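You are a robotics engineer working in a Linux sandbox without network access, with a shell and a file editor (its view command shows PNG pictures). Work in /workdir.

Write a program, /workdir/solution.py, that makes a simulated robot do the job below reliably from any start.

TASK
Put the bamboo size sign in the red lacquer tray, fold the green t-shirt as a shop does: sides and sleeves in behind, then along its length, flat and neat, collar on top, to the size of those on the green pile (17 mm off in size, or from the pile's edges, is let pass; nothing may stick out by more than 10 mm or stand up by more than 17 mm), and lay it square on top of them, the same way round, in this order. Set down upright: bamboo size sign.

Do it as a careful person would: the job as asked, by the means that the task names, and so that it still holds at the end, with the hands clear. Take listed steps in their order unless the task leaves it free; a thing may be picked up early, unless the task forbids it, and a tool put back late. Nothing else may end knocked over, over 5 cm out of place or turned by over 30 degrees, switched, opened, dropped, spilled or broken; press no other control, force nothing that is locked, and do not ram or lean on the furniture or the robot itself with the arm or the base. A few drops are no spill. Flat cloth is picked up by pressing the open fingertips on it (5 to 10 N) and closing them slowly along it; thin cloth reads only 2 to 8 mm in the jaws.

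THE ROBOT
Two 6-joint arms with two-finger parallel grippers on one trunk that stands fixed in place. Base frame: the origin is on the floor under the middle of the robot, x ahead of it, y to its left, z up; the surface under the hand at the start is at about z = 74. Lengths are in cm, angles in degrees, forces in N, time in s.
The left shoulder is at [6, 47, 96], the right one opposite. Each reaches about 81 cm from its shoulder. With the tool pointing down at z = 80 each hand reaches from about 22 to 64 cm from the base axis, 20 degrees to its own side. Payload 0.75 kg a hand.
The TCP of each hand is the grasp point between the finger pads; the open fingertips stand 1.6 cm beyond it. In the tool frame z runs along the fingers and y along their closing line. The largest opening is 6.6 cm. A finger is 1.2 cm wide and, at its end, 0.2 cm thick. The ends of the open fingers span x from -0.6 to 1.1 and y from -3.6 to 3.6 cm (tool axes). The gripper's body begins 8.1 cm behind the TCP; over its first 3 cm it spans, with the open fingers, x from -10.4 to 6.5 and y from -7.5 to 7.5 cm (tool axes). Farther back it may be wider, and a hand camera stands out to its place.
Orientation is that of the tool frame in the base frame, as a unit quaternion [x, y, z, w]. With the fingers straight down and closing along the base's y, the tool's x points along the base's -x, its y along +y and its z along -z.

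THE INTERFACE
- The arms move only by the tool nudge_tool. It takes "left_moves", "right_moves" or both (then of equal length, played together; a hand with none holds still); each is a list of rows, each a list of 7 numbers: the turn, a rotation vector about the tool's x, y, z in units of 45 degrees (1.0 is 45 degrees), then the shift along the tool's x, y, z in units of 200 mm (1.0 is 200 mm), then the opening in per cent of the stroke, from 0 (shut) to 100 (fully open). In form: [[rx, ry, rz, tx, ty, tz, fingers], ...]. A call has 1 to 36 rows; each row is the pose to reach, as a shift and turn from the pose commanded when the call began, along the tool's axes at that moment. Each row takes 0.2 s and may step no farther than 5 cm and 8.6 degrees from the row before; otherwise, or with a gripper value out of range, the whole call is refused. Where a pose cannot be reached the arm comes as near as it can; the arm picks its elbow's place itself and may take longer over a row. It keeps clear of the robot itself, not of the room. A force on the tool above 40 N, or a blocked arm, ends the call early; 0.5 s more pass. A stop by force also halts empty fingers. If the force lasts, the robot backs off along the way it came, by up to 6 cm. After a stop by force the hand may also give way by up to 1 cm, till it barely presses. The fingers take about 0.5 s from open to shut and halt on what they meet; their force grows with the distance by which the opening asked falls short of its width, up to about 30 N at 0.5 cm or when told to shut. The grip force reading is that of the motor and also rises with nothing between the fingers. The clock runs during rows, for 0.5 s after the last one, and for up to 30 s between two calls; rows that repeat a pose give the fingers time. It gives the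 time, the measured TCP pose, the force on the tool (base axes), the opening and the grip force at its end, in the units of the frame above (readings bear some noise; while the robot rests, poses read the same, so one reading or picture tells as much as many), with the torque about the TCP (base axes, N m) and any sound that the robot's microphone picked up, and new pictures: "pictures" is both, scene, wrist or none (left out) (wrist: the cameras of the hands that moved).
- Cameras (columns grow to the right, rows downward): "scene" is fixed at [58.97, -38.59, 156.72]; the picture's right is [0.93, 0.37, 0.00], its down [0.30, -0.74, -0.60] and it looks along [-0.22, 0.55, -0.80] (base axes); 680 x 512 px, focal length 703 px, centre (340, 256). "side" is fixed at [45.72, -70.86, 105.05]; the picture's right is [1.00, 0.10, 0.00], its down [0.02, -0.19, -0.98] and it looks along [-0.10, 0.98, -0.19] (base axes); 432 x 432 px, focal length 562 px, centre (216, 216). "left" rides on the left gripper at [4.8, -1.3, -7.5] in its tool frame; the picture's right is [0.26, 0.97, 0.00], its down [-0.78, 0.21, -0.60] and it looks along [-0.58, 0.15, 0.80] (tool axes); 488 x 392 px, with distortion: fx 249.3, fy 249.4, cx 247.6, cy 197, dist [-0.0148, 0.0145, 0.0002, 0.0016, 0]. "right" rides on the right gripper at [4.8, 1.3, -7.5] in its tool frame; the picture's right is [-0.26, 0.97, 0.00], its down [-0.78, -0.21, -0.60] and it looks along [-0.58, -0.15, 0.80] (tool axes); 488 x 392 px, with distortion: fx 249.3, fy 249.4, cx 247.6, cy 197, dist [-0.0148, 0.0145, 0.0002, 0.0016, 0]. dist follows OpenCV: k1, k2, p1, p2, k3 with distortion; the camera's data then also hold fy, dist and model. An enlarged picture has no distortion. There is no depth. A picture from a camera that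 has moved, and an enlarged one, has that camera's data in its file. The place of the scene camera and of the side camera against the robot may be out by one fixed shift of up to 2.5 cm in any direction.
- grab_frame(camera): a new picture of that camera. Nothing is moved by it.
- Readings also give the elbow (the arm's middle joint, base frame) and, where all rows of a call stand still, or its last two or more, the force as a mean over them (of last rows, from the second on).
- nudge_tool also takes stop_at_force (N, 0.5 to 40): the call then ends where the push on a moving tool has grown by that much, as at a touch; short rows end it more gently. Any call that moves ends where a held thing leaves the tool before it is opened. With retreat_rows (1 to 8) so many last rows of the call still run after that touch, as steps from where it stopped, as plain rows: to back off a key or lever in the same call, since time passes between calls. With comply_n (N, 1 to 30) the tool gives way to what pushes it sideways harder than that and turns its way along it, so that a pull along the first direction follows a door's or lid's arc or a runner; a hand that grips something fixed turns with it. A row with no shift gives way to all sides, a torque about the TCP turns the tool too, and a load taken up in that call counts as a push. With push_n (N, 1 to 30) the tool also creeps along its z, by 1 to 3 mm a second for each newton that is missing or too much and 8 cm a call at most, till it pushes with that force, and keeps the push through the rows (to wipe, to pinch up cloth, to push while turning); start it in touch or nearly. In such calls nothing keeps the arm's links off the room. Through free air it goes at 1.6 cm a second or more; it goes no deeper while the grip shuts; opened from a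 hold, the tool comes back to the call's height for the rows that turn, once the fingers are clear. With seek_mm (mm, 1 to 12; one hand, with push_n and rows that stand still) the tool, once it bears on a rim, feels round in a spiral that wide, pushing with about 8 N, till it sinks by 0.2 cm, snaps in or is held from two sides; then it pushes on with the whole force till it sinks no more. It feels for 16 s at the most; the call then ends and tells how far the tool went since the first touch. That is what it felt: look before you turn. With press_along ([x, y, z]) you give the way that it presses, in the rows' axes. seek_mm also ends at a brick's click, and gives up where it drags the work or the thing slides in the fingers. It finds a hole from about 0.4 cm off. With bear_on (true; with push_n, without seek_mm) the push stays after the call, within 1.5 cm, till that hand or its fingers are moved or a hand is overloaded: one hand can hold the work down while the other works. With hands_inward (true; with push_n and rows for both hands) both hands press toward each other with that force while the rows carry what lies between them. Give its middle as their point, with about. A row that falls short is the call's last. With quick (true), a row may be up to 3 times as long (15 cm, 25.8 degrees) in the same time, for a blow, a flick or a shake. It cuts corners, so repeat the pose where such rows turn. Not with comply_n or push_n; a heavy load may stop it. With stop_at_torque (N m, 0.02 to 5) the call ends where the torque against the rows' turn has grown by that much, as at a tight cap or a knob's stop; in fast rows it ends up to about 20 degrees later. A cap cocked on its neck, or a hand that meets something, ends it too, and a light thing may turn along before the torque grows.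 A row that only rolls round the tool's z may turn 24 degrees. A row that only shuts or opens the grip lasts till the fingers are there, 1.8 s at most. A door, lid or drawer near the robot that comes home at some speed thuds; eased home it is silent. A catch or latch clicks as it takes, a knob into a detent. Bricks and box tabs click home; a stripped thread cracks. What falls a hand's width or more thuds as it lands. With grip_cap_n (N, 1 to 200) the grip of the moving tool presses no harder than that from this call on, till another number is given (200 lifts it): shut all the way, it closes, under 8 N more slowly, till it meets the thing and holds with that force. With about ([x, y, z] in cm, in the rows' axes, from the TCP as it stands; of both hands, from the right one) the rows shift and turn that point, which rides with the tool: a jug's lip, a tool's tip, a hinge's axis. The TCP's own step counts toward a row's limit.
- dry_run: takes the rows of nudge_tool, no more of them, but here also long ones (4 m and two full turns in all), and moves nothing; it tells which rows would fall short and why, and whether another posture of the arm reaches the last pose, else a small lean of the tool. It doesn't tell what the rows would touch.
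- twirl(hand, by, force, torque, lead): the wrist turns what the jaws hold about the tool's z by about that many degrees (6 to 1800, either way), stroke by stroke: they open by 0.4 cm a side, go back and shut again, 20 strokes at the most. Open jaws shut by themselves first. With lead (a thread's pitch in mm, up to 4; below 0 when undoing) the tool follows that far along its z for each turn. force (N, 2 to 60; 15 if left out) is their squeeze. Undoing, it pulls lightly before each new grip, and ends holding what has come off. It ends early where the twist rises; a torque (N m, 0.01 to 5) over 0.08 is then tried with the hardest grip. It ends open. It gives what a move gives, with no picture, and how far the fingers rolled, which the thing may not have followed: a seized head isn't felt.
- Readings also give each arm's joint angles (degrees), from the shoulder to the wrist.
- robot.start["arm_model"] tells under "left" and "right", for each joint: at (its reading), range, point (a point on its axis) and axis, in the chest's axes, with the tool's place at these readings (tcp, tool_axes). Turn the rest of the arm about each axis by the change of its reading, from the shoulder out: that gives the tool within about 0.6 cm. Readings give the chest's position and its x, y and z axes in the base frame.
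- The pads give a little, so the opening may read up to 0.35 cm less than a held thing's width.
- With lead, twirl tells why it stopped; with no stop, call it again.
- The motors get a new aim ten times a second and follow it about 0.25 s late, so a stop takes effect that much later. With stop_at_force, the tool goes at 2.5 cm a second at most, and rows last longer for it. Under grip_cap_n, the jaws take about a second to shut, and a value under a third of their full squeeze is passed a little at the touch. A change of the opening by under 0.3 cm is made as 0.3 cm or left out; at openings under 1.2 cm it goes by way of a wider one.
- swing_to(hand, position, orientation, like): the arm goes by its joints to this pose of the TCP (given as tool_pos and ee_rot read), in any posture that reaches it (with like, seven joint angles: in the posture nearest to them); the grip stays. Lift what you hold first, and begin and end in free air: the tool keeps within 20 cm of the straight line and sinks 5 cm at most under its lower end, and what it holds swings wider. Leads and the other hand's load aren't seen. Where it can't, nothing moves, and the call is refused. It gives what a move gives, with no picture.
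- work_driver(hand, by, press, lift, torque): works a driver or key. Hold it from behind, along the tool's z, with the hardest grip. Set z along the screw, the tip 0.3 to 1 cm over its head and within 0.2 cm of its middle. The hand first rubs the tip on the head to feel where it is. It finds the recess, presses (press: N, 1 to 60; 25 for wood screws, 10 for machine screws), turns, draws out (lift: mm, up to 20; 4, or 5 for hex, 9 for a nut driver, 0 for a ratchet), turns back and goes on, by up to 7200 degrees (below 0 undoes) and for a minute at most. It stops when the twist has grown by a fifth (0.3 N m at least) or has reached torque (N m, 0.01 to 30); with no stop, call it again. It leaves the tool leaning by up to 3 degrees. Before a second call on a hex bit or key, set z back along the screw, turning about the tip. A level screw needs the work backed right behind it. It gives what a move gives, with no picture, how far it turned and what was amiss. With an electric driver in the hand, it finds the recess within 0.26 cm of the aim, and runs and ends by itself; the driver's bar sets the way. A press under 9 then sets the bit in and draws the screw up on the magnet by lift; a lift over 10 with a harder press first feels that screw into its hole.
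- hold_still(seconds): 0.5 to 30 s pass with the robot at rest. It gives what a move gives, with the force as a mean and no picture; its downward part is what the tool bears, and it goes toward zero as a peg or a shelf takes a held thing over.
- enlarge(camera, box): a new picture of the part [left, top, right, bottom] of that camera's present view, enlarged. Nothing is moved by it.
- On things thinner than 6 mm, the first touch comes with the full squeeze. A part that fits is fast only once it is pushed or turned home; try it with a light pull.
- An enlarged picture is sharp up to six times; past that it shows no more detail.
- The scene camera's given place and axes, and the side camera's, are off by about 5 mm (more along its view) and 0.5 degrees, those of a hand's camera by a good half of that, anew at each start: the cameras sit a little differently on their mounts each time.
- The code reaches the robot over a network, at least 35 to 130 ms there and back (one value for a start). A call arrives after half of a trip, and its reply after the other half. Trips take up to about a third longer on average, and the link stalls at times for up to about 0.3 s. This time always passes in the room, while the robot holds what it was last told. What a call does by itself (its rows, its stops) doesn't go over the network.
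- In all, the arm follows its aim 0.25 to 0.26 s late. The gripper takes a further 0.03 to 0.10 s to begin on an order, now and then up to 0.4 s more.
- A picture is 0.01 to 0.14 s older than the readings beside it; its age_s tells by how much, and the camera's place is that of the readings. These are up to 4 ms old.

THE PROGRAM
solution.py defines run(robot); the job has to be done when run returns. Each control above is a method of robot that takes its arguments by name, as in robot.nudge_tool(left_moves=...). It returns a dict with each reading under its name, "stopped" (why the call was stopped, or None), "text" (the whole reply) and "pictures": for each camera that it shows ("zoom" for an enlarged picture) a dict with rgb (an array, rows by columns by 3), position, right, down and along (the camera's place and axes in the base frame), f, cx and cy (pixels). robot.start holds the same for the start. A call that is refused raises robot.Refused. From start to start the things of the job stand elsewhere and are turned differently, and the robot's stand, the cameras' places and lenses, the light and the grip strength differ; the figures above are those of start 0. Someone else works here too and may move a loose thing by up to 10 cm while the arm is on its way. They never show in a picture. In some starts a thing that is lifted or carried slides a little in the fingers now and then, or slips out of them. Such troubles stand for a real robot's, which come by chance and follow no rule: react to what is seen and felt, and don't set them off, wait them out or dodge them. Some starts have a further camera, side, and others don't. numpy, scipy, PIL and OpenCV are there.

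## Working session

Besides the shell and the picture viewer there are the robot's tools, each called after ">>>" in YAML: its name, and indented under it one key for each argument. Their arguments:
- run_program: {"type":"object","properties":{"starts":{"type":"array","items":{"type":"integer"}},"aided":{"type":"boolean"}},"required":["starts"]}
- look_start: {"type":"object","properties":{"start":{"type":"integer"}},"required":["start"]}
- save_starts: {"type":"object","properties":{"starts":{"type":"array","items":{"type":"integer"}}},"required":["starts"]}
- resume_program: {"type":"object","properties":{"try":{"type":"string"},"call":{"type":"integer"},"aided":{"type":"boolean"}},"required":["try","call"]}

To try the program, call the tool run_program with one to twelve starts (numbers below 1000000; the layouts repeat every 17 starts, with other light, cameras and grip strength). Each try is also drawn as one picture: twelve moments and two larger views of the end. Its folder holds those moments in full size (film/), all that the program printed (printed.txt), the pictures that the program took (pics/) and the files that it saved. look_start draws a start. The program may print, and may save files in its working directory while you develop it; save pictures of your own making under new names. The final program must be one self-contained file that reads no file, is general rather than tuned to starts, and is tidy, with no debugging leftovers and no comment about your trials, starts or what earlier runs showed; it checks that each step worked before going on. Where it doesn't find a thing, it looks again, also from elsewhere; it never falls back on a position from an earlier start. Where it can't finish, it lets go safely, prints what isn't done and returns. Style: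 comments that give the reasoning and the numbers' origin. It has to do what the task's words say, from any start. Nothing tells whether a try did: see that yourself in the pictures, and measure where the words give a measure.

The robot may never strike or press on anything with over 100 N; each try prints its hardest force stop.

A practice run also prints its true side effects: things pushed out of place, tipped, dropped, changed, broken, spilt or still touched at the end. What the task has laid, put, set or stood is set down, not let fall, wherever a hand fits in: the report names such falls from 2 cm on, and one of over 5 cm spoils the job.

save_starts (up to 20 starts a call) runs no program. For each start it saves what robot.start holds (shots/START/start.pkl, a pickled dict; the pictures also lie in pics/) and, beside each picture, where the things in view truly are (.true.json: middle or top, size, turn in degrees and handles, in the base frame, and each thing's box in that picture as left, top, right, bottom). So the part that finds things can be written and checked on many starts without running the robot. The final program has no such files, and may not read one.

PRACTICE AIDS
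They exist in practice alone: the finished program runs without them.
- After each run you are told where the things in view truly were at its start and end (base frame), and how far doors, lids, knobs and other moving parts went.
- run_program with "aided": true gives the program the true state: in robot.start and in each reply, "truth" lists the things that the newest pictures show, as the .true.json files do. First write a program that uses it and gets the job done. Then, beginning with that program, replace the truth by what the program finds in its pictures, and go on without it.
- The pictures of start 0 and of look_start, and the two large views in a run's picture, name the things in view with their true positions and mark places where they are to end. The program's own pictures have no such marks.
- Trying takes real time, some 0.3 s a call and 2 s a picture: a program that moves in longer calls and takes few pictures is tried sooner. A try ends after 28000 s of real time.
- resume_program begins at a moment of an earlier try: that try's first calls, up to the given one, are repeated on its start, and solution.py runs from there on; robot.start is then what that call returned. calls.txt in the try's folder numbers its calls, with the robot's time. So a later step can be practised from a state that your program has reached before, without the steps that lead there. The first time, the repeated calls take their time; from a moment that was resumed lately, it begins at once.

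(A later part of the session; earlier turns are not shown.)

View /workdir/v/scenes0.jpg

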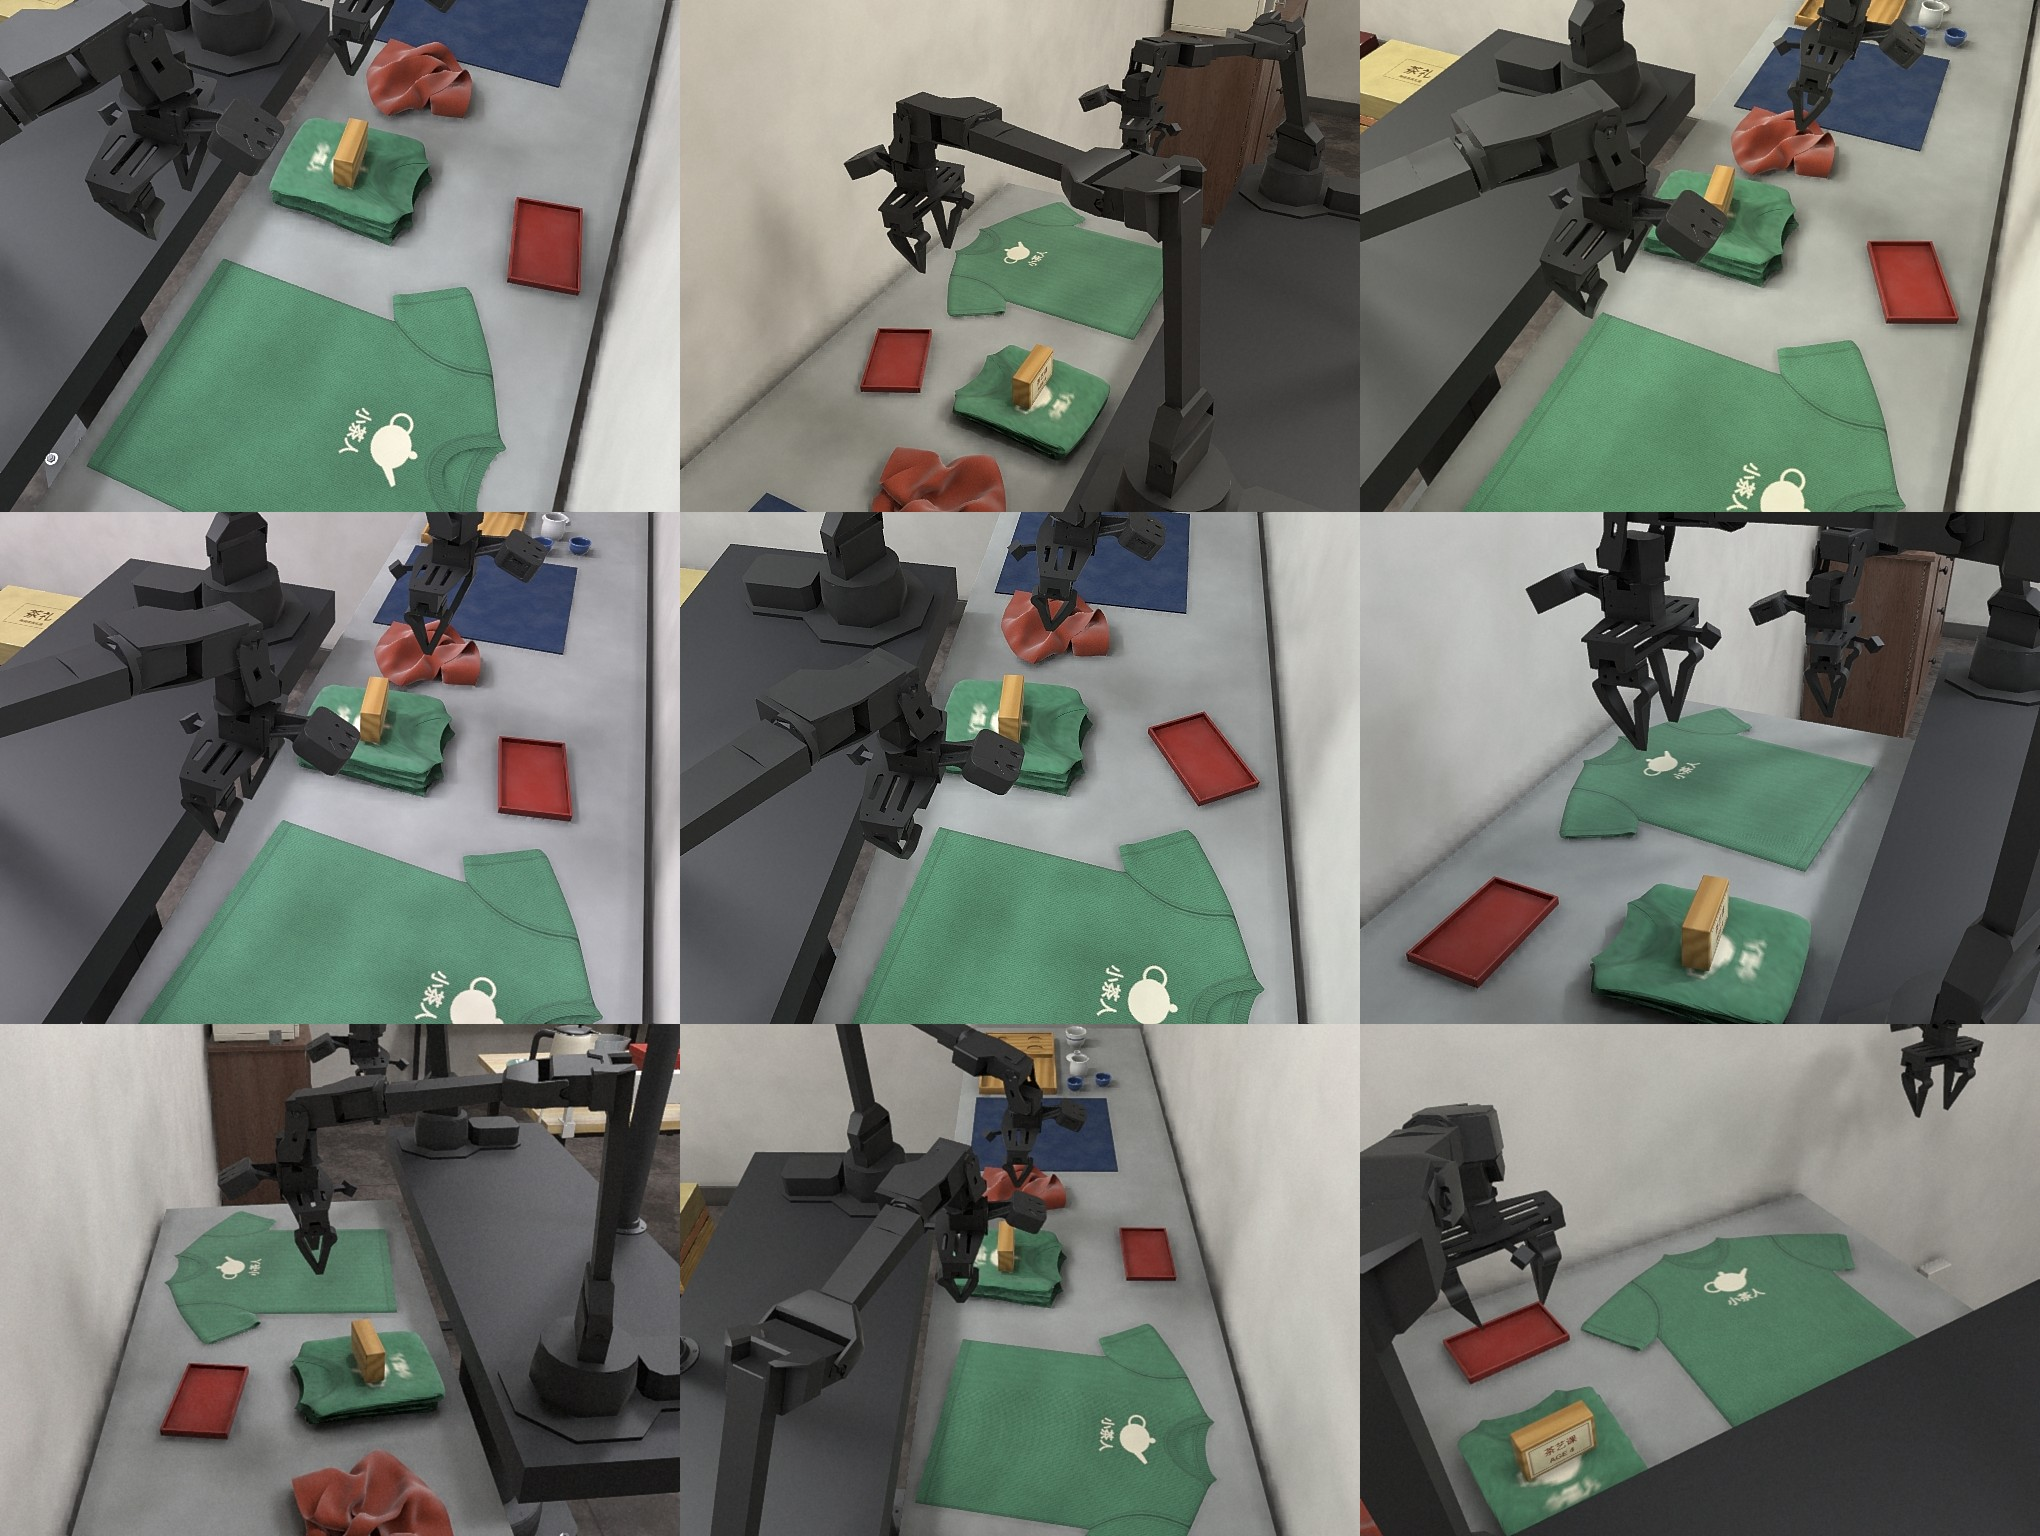

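View /workdir/v/scenes1.jpg

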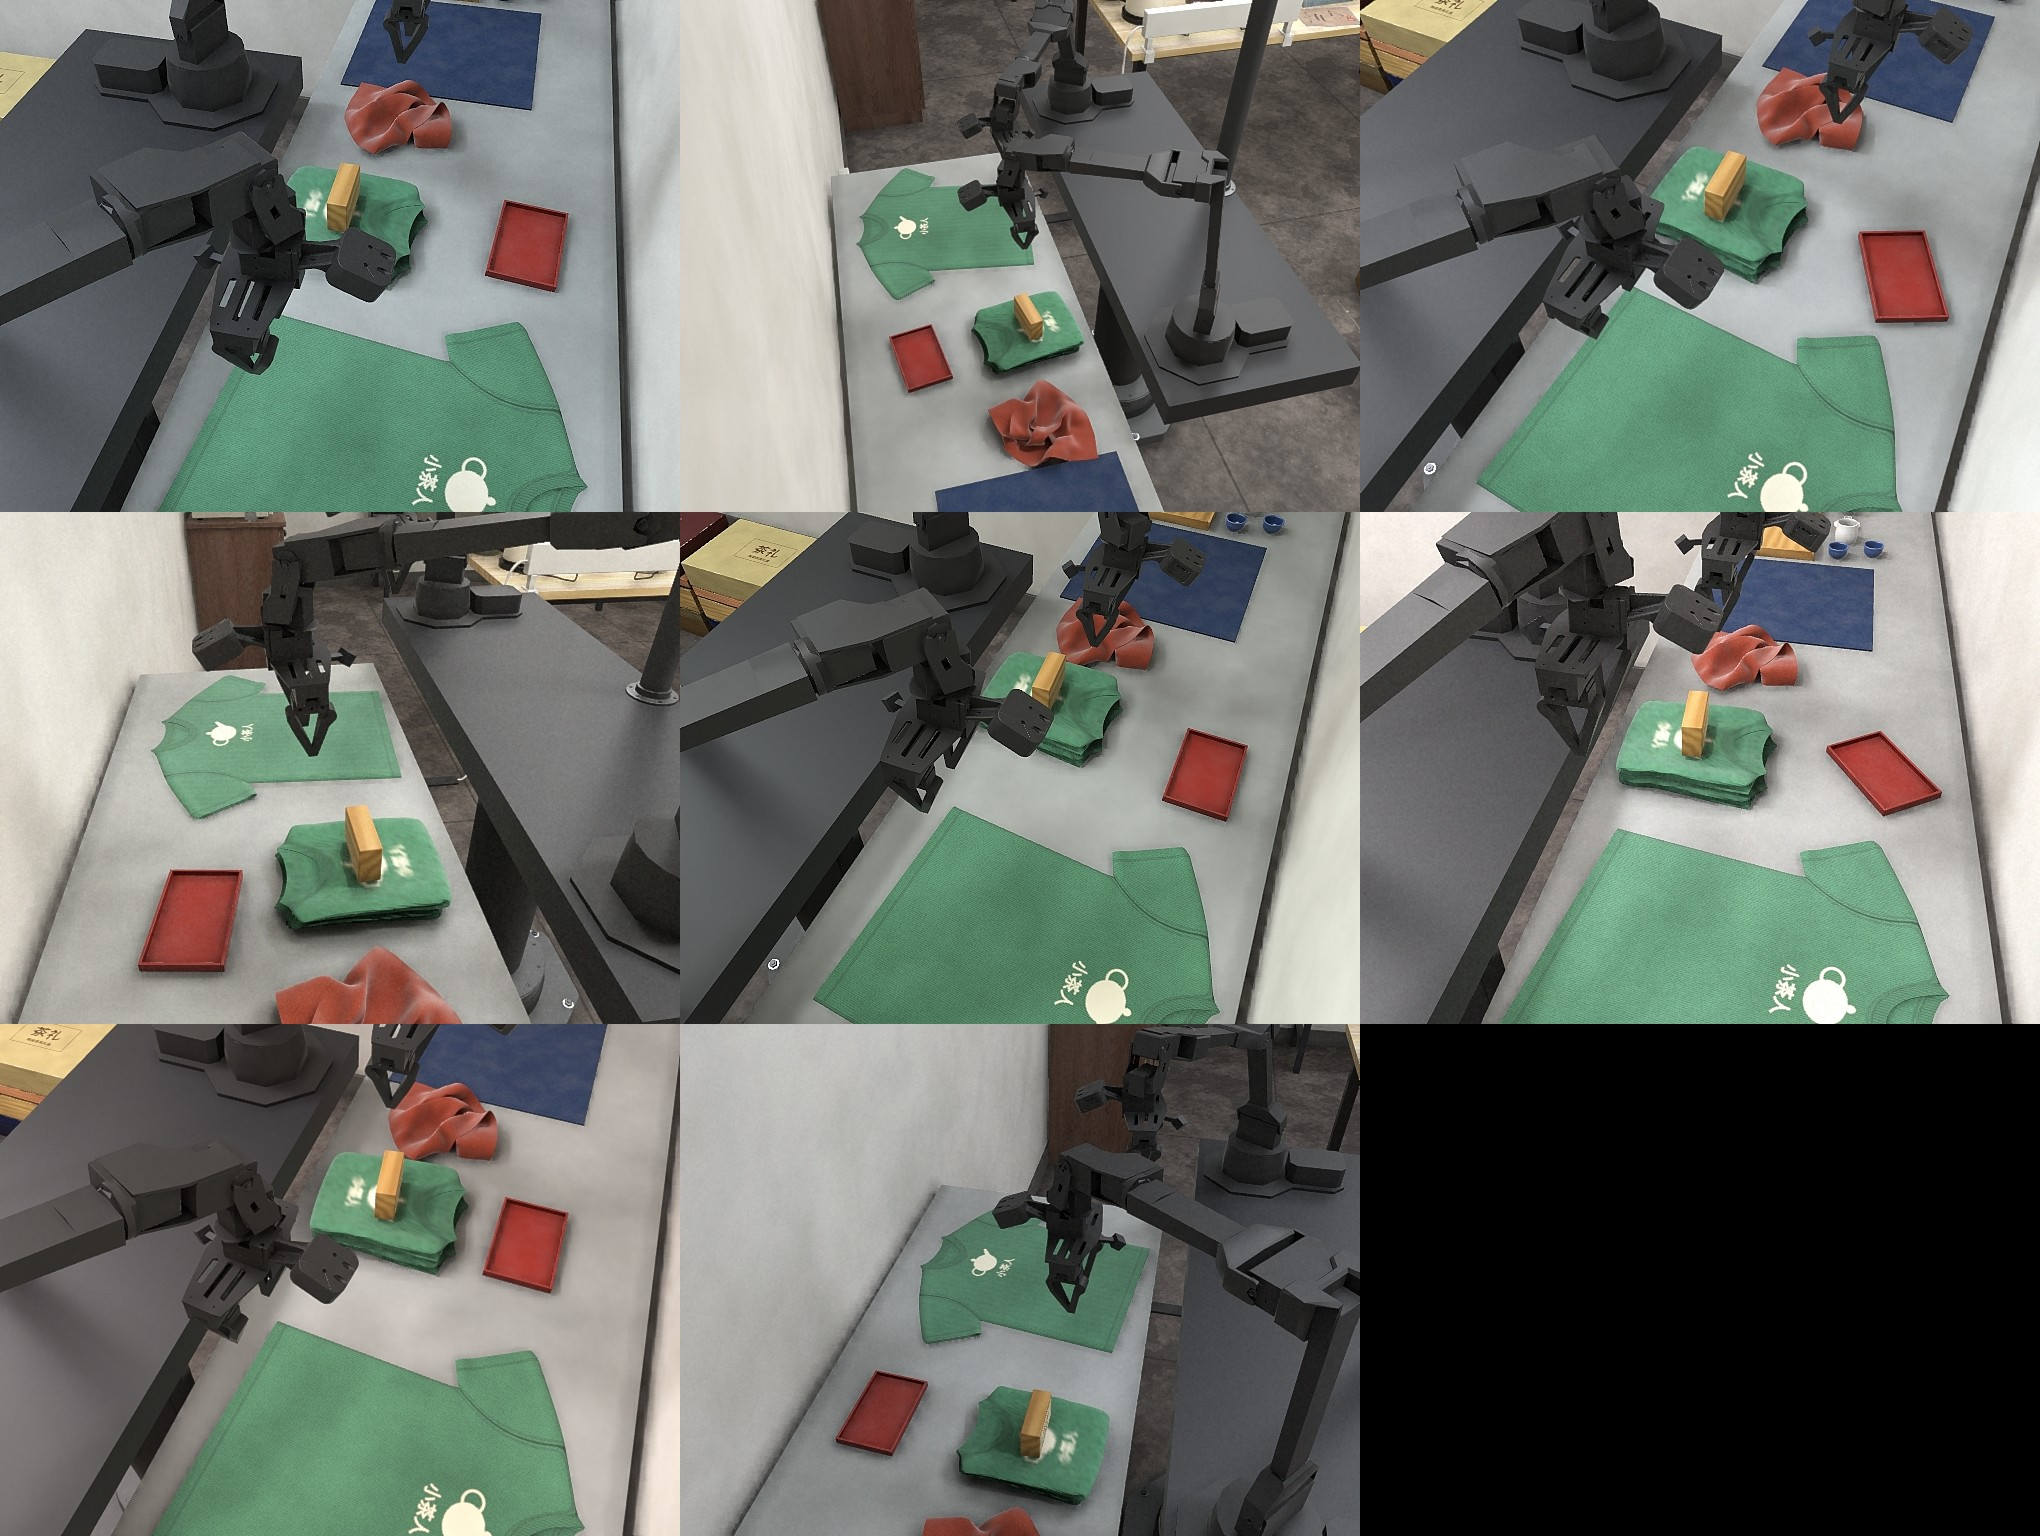

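```bash
cd /workdir; python3 -c "
import json,pickle,numpy as np
for i in range(17):
    s=pickle.load(open(f'shots/{i}/start.pkl','rb'))
    print('---',i,list(s['pictures']),s['left_tool_pos'],s['right_tool_pos'],s['chest position'],s['pictures']['scene']['position'],s['pictures']['scene']['f'],s['arm_model']['left']['point'][1],s['arm_model']['right']['point'][1])
    seen=set()
    for c in s['pictures']:
      for t in json.load(open(f'shots/{i}/pics/000_{c}.true.json'))['things']:
        t.pop('box',None)
        k=json.dumps(t)
        if k in seen: continue
        seen.add(k)
        if t['name']=='green t-shirt': print('  shirt',t['own_corners'],t['neck'])
        elif t['name']=='red lacquer tray': pass
        else: print('  ',t['name'],t.get('centre'),t.get('size'),t.get('yaw'),t.get('foot_top_z'))
"; python3 -c "import cv2,scipy,numpy;print(cv2.__version__,scipy.__version__,numpy.__version__)"; python3 -c "import mujoco"; python3 -c "import matplotlib"; which gcc g++ cc
```

```text
--- 0 ['scene', 'right', 'left', 'side'] [33.9, 32.46, 98.76] [28.49, -4.52, 105.49] [-0.0, -0.0, 95.99] [ 58.97 -38.59 156.72] 703.4 [6.0, 47.0, 0.0] [6.0, -47.0, 0.0]
   bamboo size sign [33.2, 31.3, 80.9] [9.0, 3.0, 5.5] -83.0 [78.1, 83.7]
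  shirt [[21.9, 10.6, 74.2], [21.2, -22.7, 74.2], [55.7, -32.0, 74.3], [56.7, 18.5, 74.3]] [65.0, -6.9, 74.2]
   folded green t-shirt [33.5, 31.7, 77.1] [18.9, 22.9, 2.1] -87.0 [76.1, 78.2]
   folded green t-shirt [34.7, 31.1, 75.0] [18.9, 22.9, 2.1] -90.0 [73.8, 76.2]
   tea towel [37.4, 58.1, 75.4] None None None
   lacquer tray [64.4, 30.9, 74.6] [15.6, 10.0, 1.3] -81.0 [74.0, 75.3]
--- 1 ['scene', 'right', 'left', 'side'] [44.93, 37.47, 105.03] [28.5, -3.92, 103.54] [0.02, -0.0, 95.99] [ -2.33 103.91 157.34] 703.4 [6.0, 47.0, 0.0] [6.0, -47.0, 0.0]
   bamboo size sign [32.7, 29.7, 80.9] [9.0, 3.0, 5.5] -89.0 [78.1, 83.7]
  shirt [[23.5, 6.0, 74.2], [23.2, -27.2, 74.2], [57.8, -36.1, 74.3], [58.2, 14.3, 74.3]] [66.8, -11.0, 74.2]
   folded green t-shirt [33.0, 30.0, 77.1] [18.9, 22.9, 2.1] -93.0 [76.1, 78.2]
   folded green t-shirt [34.0, 28.9, 75.0] [18.9, 22.9, 2.1] -96.0 [73.8, 76.2]
   tea towel [37.4, 53.1, 75.4] None None None
   lacquer tray [58.6, 30.2, 74.6] [15.6, 10.0, 1.3] -65.0 [74.0, 75.3]
--- 2 ['scene', 'right', 'left', 'side'] [44.44, 35.86, 97.9] [34.96, -3.36, 98.33] [0.0, 0.0, 95.99] [ 61.61 -44.73 150.91] 703.4 [6.0, 47.0, 0.0] [6.0, -47.0, 0.0]
   bamboo size sign [33.1, 32.9, 80.9] [9.0, 3.0, 5.5] -81.0 [78.1, 83.7]
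  shirt [[24.6, 10.7, 74.2], [24.2, -22.6, 74.2], [58.7, -31.6, 74.3], [59.2, 18.9, 74.2]] [67.8, -6.5, 74.2]
   folded green t-shirt [33.4, 33.3, 77.1] [18.9, 22.9, 2.1] -85.0 [76.1, 78.2]
   folded green t-shirt [34.8, 32.9, 75.0] [18.9, 22.9, 2.1] -87.0 [73.8, 76.2]
   lacquer tray [63.3, 33.7, 74.6] [15.6, 10.0, 1.3] -67.0 [74.0, 75.3]
   tea towel [37.4, 58.1, 75.4] None None None
--- 3 ['scene', 'right', 'left', 'side'] [41.88, 29.88, 97.99] [28.6, -2.59, 94.3] [-0.0, 0.01, 96.0] [ 54.64 -47.22 146.12] 693.0 [6.0, 47.0, 0.0] [6.0, -47.0, 0.0]
   bamboo size sign [33.2, 32.7, 80.9] [9.0, 3.0, 5.5] -82.0 [78.1, 83.7]
  shirt [[25.9, 13.2, 74.2], [22.1, -19.9, 74.2], [55.6, -32.3, 74.3], [61.2, 17.8, 74.3]] [67.2, -8.2, 74.2]
   folded green t-shirt [33.5, 33.0, 77.1] [18.9, 22.9, 2.1] -86.0 [76.1, 78.2]
   folded green t-shirt [34.8, 32.5, 75.0] [18.9, 22.9, 2.1] -89.0 [73.8, 76.2]
   lacquer tray [57.6, 32.3, 74.6] [15.6, 10.0, 1.3] -81.0 [74.0, 75.3]
   tea towel [37.4, 58.1, 75.4] None None None
--- 4 ['scene', 'right', 'left', 'side'] [38.77, 30.8, 99.74] [28.64, -1.58, 94.31] [-0.0, -0.01, 95.98] [ 47.13 -43.02 155.22] 703.4 [6.0, 47.0, 0.0] [6.0, -47.0, 0.0]
   bamboo size sign [33.1, 30.3, 80.9] [9.0, 3.0, 5.5] -85.0 [78.1, 83.7]
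  shirt [[26.2, 12.2, 74.2], [22.6, -20.9, 74.2], [56.1, -33.2, 74.3], [61.3, 16.9, 74.2]] [67.6, -9.1, 74.2]
   folded green t-shirt [33.4, 30.6, 77.1] [18.9, 22.9, 2.1] -89.0 [76.1, 78.2]
   folded green t-shirt [34.5, 29.9, 75.0] [18.9, 22.9, 2.1] -91.0 [73.8, 76.2]
   lacquer tray [62.0, 31.5, 74.6] [15.6, 10.0, 1.3] -59.0 [74.0, 75.3]
   tea towel [37.4, 58.1, 75.4] None None None
--- 5 ['scene', 'right', 'left', 'side'] [38.1, 33.02, 104.13] [28.64, -1.65, 94.25] [0.02, 0.01, 96.0] [ 11.58  86.12 132.9 ] 703.4 [6.0, 47.0, 0.0] [6.0, -47.0, 0.0]
   bamboo size sign [32.7, 32.5, 80.9] [9.0, 3.0, 5.5] -82.0 [78.1, 83.7]
  shirt [[27.1, 11.1, 74.2], [24.0, -22.1, 74.2], [57.7, -33.8, 74.3], [62.4, 16.4, 74.3]] [68.8, -9.5, 74.2]
   folded green t-shirt [33.0, 32.9, 77.1] [18.9, 22.9, 2.1] -86.0 [76.1, 78.2]
   folded green t-shirt [34.4, 32.4, 75.0] [18.9, 22.9, 2.1] -88.0 [73.8, 76.2]
   lacquer tray [59.1, 37.2, 74.6] [15.6, 10.0, 1.3] -91.0 [74.0, 75.3]
   tea towel [37.4, 58.1, 75.4] None None None
--- 6 ['scene', 'right', 'left', 'side'] [41.32, 35.03, 100.25] [28.43, -4.92, 106.63] [-0.0, -0.0, 96.0] [ 45.55 119.01 148.72] 703.4 [6.0, 47.0, 0.0] [6.0, -47.0, 0.0]
   bamboo size sign [33.4, 32.3, 80.9] [9.0, 3.0, 5.5] -81.0 [78.1, 83.7]
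  shirt [[25.5, 12.8, 74.2], [23.1, -20.4, 74.2], [57.0, -31.5, 74.3], [60.5, 18.7, 74.3]] [67.6, -7.0, 74.2]
   folded green t-shirt [33.7, 32.6, 77.1] [18.9, 22.9, 2.1] -85.0 [76.1, 78.2]
   folded green t-shirt [35.0, 32.2, 75.0] [18.9, 22.9, 2.1] -87.0 [73.8, 76.2]
   lacquer tray [58.5, 34.1, 74.6] [15.6, 10.0, 1.3] -100.0 [74.0, 75.3]
   tea towel [37.4, 58.1, 75.4] None None None
--- 7 ['scene', 'right', 'left', 'side'] [35.29, 32.76, 98.15] [28.62, -2.93, 104.0] [-0.0, 0.0, 96.0] [ 35.2  -74.63 172.54] 703.4 [6.0, 47.0, 0.0] [6.0, -47.0, 0.0]
   bamboo size sign [33.0, 31.4, 80.9] [9.0, 3.0, 5.5] -90.0 [78.1, 83.7]
  shirt [[25.3, 12.9, 74.2], [20.3, -20.0, 74.2], [53.2, -33.8, 74.3], [60.9, 16.1, 74.3]] [65.8, -10.2, 74.2]
   folded green t-shirt [33.3, 31.7, 77.1] [18.9, 22.9, 2.1] -94.0 [76.1, 78.2]
   folded green t-shirt [34.3, 30.4, 75.0] [18.9, 22.9, 2.1] -97.0 [73.8, 76.2]
   tea towel [37.4, 58.1, 75.4] None None None
   lacquer tray [62.0, 36.7, 74.6] [15.6, 10.0, 1.3] -90.0 [74.0, 75.3]
--- 8 ['scene', 'right', 'left', 'side'] [34.52, 33.68, 97.63] [49.82, -47.02, 96.9] [0.0, 0.01, 95.98] [-26.63  47.09 144.79] 703.4 [6.0, 47.0, 0.0] [6.0, -47.0, 0.0]
   bamboo size sign [28.7, 32.2, 80.9] [9.0, 3.0, 5.5] -86.0 [78.1, 83.7]
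  shirt [[18.7, 10.4, 74.2], [18.0, -22.9, 74.2], [52.5, -32.2, 74.3], [53.5, 18.3, 74.3]] [61.8, -7.1, 74.2]
   folded green t-shirt [29.1, 32.6, 77.1] [18.9, 22.9, 2.1] -90.0 [76.1, 78.2]
   folded green t-shirt [30.1, 31.7, 75.0] [18.9, 22.9, 2.1] -92.0 [73.8, 76.2]
   lacquer tray [55.6, 29.4, 74.6] [15.6, 10.0, 1.3] -85.0 [74.0, 75.3]
   tea towel [32.4, 58.1, 75.4] None None None
--- 9 ['scene', 'right', 'left', 'side'] [39.54, 38.36, 102.75] [34.33, -7.5, 97.67] [-0.01, 0.0, 96.0] [ 50.28 -43.36 152.39] 694.3 [6.0, 47.0, 0.0] [6.0, -47.0, 0.0]
   bamboo size sign [32.8, 29.7, 80.9] [9.0, 3.0, 5.5] -90.0 [78.1, 83.7]
  shirt [[25.8, 11.9, 74.2], [22.5, -21.3, 74.2], [56.2, -33.2, 74.3], [61.1, 17.0, 74.3]] [67.4, -8.9, 74.2]
   folded green t-shirt [33.1, 30.0, 77.1] [18.9, 22.9, 2.1] -93.0 [76.1, 78.2]
   folded green t-shirt [34.1, 28.8, 75.0] [18.9, 22.9, 2.1] -96.0 [73.8, 76.2]
   tea towel [37.4, 58.1, 75.4] None None None
   lacquer tray [60.4, 32.7, 74.6] [15.6, 10.0, 1.3] -95.0 [74.0, 75.3]
--- 10 ['scene', 'right', 'left', 'side'] [39.08, 25.89, 102.65] [34.64, -5.81, 97.31] [0.01, -0.01, 96.0] [ 63.77 126.96 198.23] 703.4 [6.0, 47.0, 0.0] [6.0, -47.0, 0.0]
   bamboo size sign [37.9, 29.6, 80.9] [9.0, 3.0, 5.5] -79.0 [78.1, 83.7]
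  shirt [[30.7, 7.8, 74.2], [25.6, -25.1, 74.2], [58.4, -38.8, 74.2], [66.2, 11.0, 74.3]] [71.1, -15.3, 74.2]
   folded green t-shirt [38.1, 29.9, 77.1] [18.9, 22.9, 2.1] -83.0 [76.1, 78.2]
   folded green t-shirt [39.5, 29.7, 75.0] [18.9, 22.9, 2.1] -86.0 [73.8, 76.2]
   lacquer tray [62.3, 30.3, 74.6] [15.6, 10.0, 1.3] -81.0 [74.0, 75.3]
   tea towel [42.4, 53.1, 75.4] None None None
--- 11 ['scene', 'right', 'left', 'side'] [47.14, 34.86, 99.32] [34.87, -3.83, 96.26] [-0.02, 0.01, 96.0] [ 60.72 -35.31 157.48] 703.4 [6.0, 47.0, 0.0] [6.0, -47.0, 0.0]
   bamboo size sign [32.4, 30.2, 80.9] [9.0, 3.0, 5.5] -88.0 [78.1, 83.7]
  shirt [[25.9, 12.2, 74.2], [23.7, -21.1, 74.2], [57.7, -31.9, 74.3], [61.0, 18.5, 74.3]] [68.2, -7.2, 74.2]
   folded green t-shirt [32.7, 30.5, 77.1] [18.9, 22.9, 2.1] -92.0 [76.1, 78.2]
   folded green t-shirt [33.7, 29.5, 75.0] [18.9, 22.9, 2.1] -94.0 [73.8, 76.2]
   lacquer tray [60.3, 30.7, 74.6] [15.6, 10.0, 1.3] -63.0 [74.0, 75.3]
   tea towel [37.4, 58.1, 75.4] None None None
--- 12 ['scene', 'right', 'left', 'side'] [45.29, 27.46, 96.79] [28.28, -5.36, 105.04] [0.01, -0.01, 96.02] [ 48.49  86.64 132.95] 573.3 [6.0, 47.0, 0.0] [6.0, -47.0, 0.0]
   bamboo size sign [38.3, 30.3, 80.9] [9.0, 3.0, 5.5] -87.0 [78.1, 83.7]
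  shirt [[27.4, 7.4, 74.2], [25.2, -25.8, 74.2], [59.2, -36.7, 74.3], [62.5, 13.7, 74.3]] [69.7, -12.1, 74.2]
   folded green t-shirt [38.7, 30.6, 77.1] [18.9, 22.9, 2.1] -91.0 [76.1, 78.2]
   folded green t-shirt [39.7, 29.7, 75.0] [18.9, 22.9, 2.1] -93.0 [73.8, 76.2]
   lacquer tray [60.5, 34.6, 74.6] [15.6, 10.0, 1.3] -98.0 [74.0, 75.3]
   tea towel [42.4, 53.1, 75.4] None None None
--- 13 ['scene', 'right', 'left', 'side'] [41.62, 29.14, 96.89] [34.48, -6.91, 100.35] [-0.02, -0.01, 95.99] [ 59.06 -41.4  154.54] 640.5 [6.0, 47.0, 0.0] [6.0, -47.0, 0.0]
   bamboo size sign [32.9, 30.7, 80.9] [9.0, 3.0, 5.5] -86.0 [78.1, 83.7]
  shirt [[27.4, 6.1, 74.2], [24.9, -27.1, 74.2], [58.7, -38.3, 74.3], [62.5, 12.0, 74.2]] [69.4, -13.8, 74.2]
   folded green t-shirt [33.2, 31.0, 77.1] [18.9, 22.9, 2.1] -90.0 [76.1, 78.2]
   folded green t-shirt [34.3, 30.2, 75.0] [18.9, 22.9, 2.1] -93.0 [73.8, 76.2]
   lacquer tray [61.2, 27.8, 74.6] [15.6, 10.0, 1.3] -90.0 [74.0, 75.3]
   tea towel [37.4, 53.1, 75.4] None None None
--- 14 ['scene', 'right', 'left', 'side'] [36.45, 28.08, 101.11] [28.72, -1.42, 104.23] [0.02, -0.01, 95.99] [ 48.94 -51.68 145.57] 703.4 [6.0, 47.0, 0.0] [6.0, -47.0, 0.0]
   bamboo size sign [32.4, 29.8, 80.9] [9.0, 3.0, 5.5] -86.0 [78.1, 83.7]
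  shirt [[25.0, 12.9, 74.2], [20.4, -20.0, 74.2], [53.5, -33.4, 74.3], [60.5, 16.6, 74.3]] [65.7, -9.6, 74.2]
   folded green t-shirt [32.7, 30.1, 77.1] [18.9, 22.9, 2.1] -89.0 [76.1, 78.2]
   folded green t-shirt [33.8, 29.3, 75.0] [18.9, 22.9, 2.1] -92.0 [73.8, 76.2]
   lacquer tray [60.6, 32.0, 74.6] [15.6, 10.0, 1.3] -56.0 [74.0, 75.3]
   tea towel [37.4, 58.1, 75.4] None None None
--- 15 ['scene', 'right', 'left', 'side'] [35.53, 22.07, 106.17] [28.27, -5.41, 94.4] [-0.01, -0.01, 95.99] [ 51.46 -40.06 155.1 ] 678.8 [6.0, 47.0, 0.0] [6.0, -47.0, 0.0]
   bamboo size sign [33.1, 30.0, 80.9] [9.0, 3.0, 5.5] -81.0 [78.1, 83.7]
  shirt [[24.9, 5.9, 74.2], [23.1, -27.4, 74.2], [57.2, -37.9, 74.3], [60.0, 12.5, 74.3]] [67.4, -13.2, 74.2]
   folded green t-shirt [33.4, 30.4, 77.1] [18.9, 22.9, 2.1] -85.0 [76.1, 78.2]
   folded green t-shirt [34.8, 30.0, 75.0] [18.9, 22.9, 2.1] -87.0 [73.8, 76.2]
   lacquer tray [54.7, 31.5, 74.6] [15.6, 10.0, 1.3] -90.0 [74.0, 75.3]
   tea towel [37.4, 53.1, 75.4] None None None
--- 16 ['scene', 'right', 'left', 'side'] [34.14, 24.11, 103.69] [28.35, -5.26, 107.12] [0.0, 0.0, 96.0] [ 23.07  99.09 169.52] 703.4 [6.0, 47.0, 0.0] [6.0, -47.0, 0.0]
   bamboo size sign [38.4, 31.2, 80.9] [9.0, 3.0, 5.5] -90.0 [78.1, 83.7]
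  shirt [[29.4, 7.2, 74.2], [25.5, -25.9, 74.2], [58.8, -38.5, 74.3], [64.7, 11.6, 74.3]] [70.6, -14.4, 74.2]
   folded green t-shirt [38.7, 31.5, 77.1] [18.9, 22.9, 2.1] -94.0 [76.1, 78.2]
   folded green t-shirt [39.7, 30.2, 75.0] [18.9, 22.9, 2.1] -96.0 [73.8, 76.2]
   tea towel [42.4, 53.1, 75.4] None None None
   lacquer tray [65.3, 29.7, 74.6] [15.6, 10.0, 1.3] -93.0 [74.0, 75.3]
4.12.0 1.16.1 2.3.5Traceback (most recent call last):
  File "<string>", line 1, in <module>
    import matplotlib
ModuleNotFoundError: No module named 'matplotlib'
which: no gcc in (/usr/local/sbin:/usr/local/bin:/usr/sbin:/usr/bin:/sbin:/bin)
which: no g++ in (/usr/local/sbin:/usr/local/bin:/usr/sbin:/usr/bin:/sbin:/bin)
which: no cc in (/usr/local/sbin:/usr/local/bin:/usr/sbin:/usr/bin:/sbin:/bin)
```

```bash
cd /workdir; cat > vis.py <<'EOF'
import numpy as np, cv2, pickle, json
from PIL import Image
def project(cam,P):
    P=np.asarray(P,float); d=P-np.asarray(cam['position'])
    z=d@np.asarray(cam['along']); z=np.where(z<1e-3,1e-3,z)
    x=d@np.asarray(cam['right'])/z; y=d@np.asarray(cam['down'])/z
    if 'dist' in cam and cam['dist'] is not None:
        k1,k2,p1,p2,k3=cam['dist']; r2=np.minimum(x*x+y*y,4)
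        s=1+k1*r2+k2*r2*r2+k3*r2**3
        x,y=x*s+2*p1*x*y+p2*(r2+2*x*x),y*s+p1*(r2+2*y*y)+2*p2*x*y
    return np.stack([cam['f']*x+cam['cx'],cam.get('fy',cam['f'])*y+cam['cy']],-1)
def top(cam,z=74.3,x0=10,x1=80,y0=-50,y1=50,s=10,grid=True):
    X,Y=np.meshgrid(np.arange(x1,x0,-1/s),np.arange(y1,y0,-1/s),indexing='ij')
    uv=(project(cam,np.stack([X,Y,np.full_like(X,z)],-1))-0.5).astype(np.float32)
    im=cv2.remap(cam['rgb'],uv[...,0],uv[...,1],cv2.INTER_LINEAR)
    if grid:
        o=im.copy()
        for x in range(int(np.ceil(x0/5))*5,int(x1),5):
            r=int((x1-x)*s); cv2.line(o,(0,r),(im.shape[1],r),(255,255,0),1)
        for y in range(int(np.ceil(y0/5))*5,int(y1),5):
            c=int((y1-y)*s); cv2.line(o,(c,0),(c,im.shape[0]),(255,255,0),1)
        im=cv2.addWeighted(im,.8,o,.2,0)
        for x in range(int(np.ceil(x0/10))*10,int(x1),10): cv2.putText(im,str(x),(0,int((x1-x)*s)),0,.4,(255,255,0))
        for y in range(int(np.ceil(y0/10))*10,int(y1),10): cv2.putText(im,str(y),(int((y1-y)*s),10),0,.4,(255,255,0))
    return im
EOF
python3 -c "
from vis import *
ims=[]
for i in (7,16,0,10):
    s=pickle.load(open(f'shots/{i}/start.pkl','rb'))
    ims.append(top(s['pictures']['scene'],s=8))
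Image.fromarray(np.vstack([np.hstack(ims[:2]),np.hstack(ims[2:])])).save('v/a.jpg',quality=90)
W=Image.new('RGB',(300*6,300*3))
for i in range(17):
    W.paste(Image.open(f'shots/{i}/pics/000_side.png').resize((300,300)),((i%6)*300,(i//6)*300))
W.save('v/b.jpg',quality=85)
"
```

```text
(no output)
```

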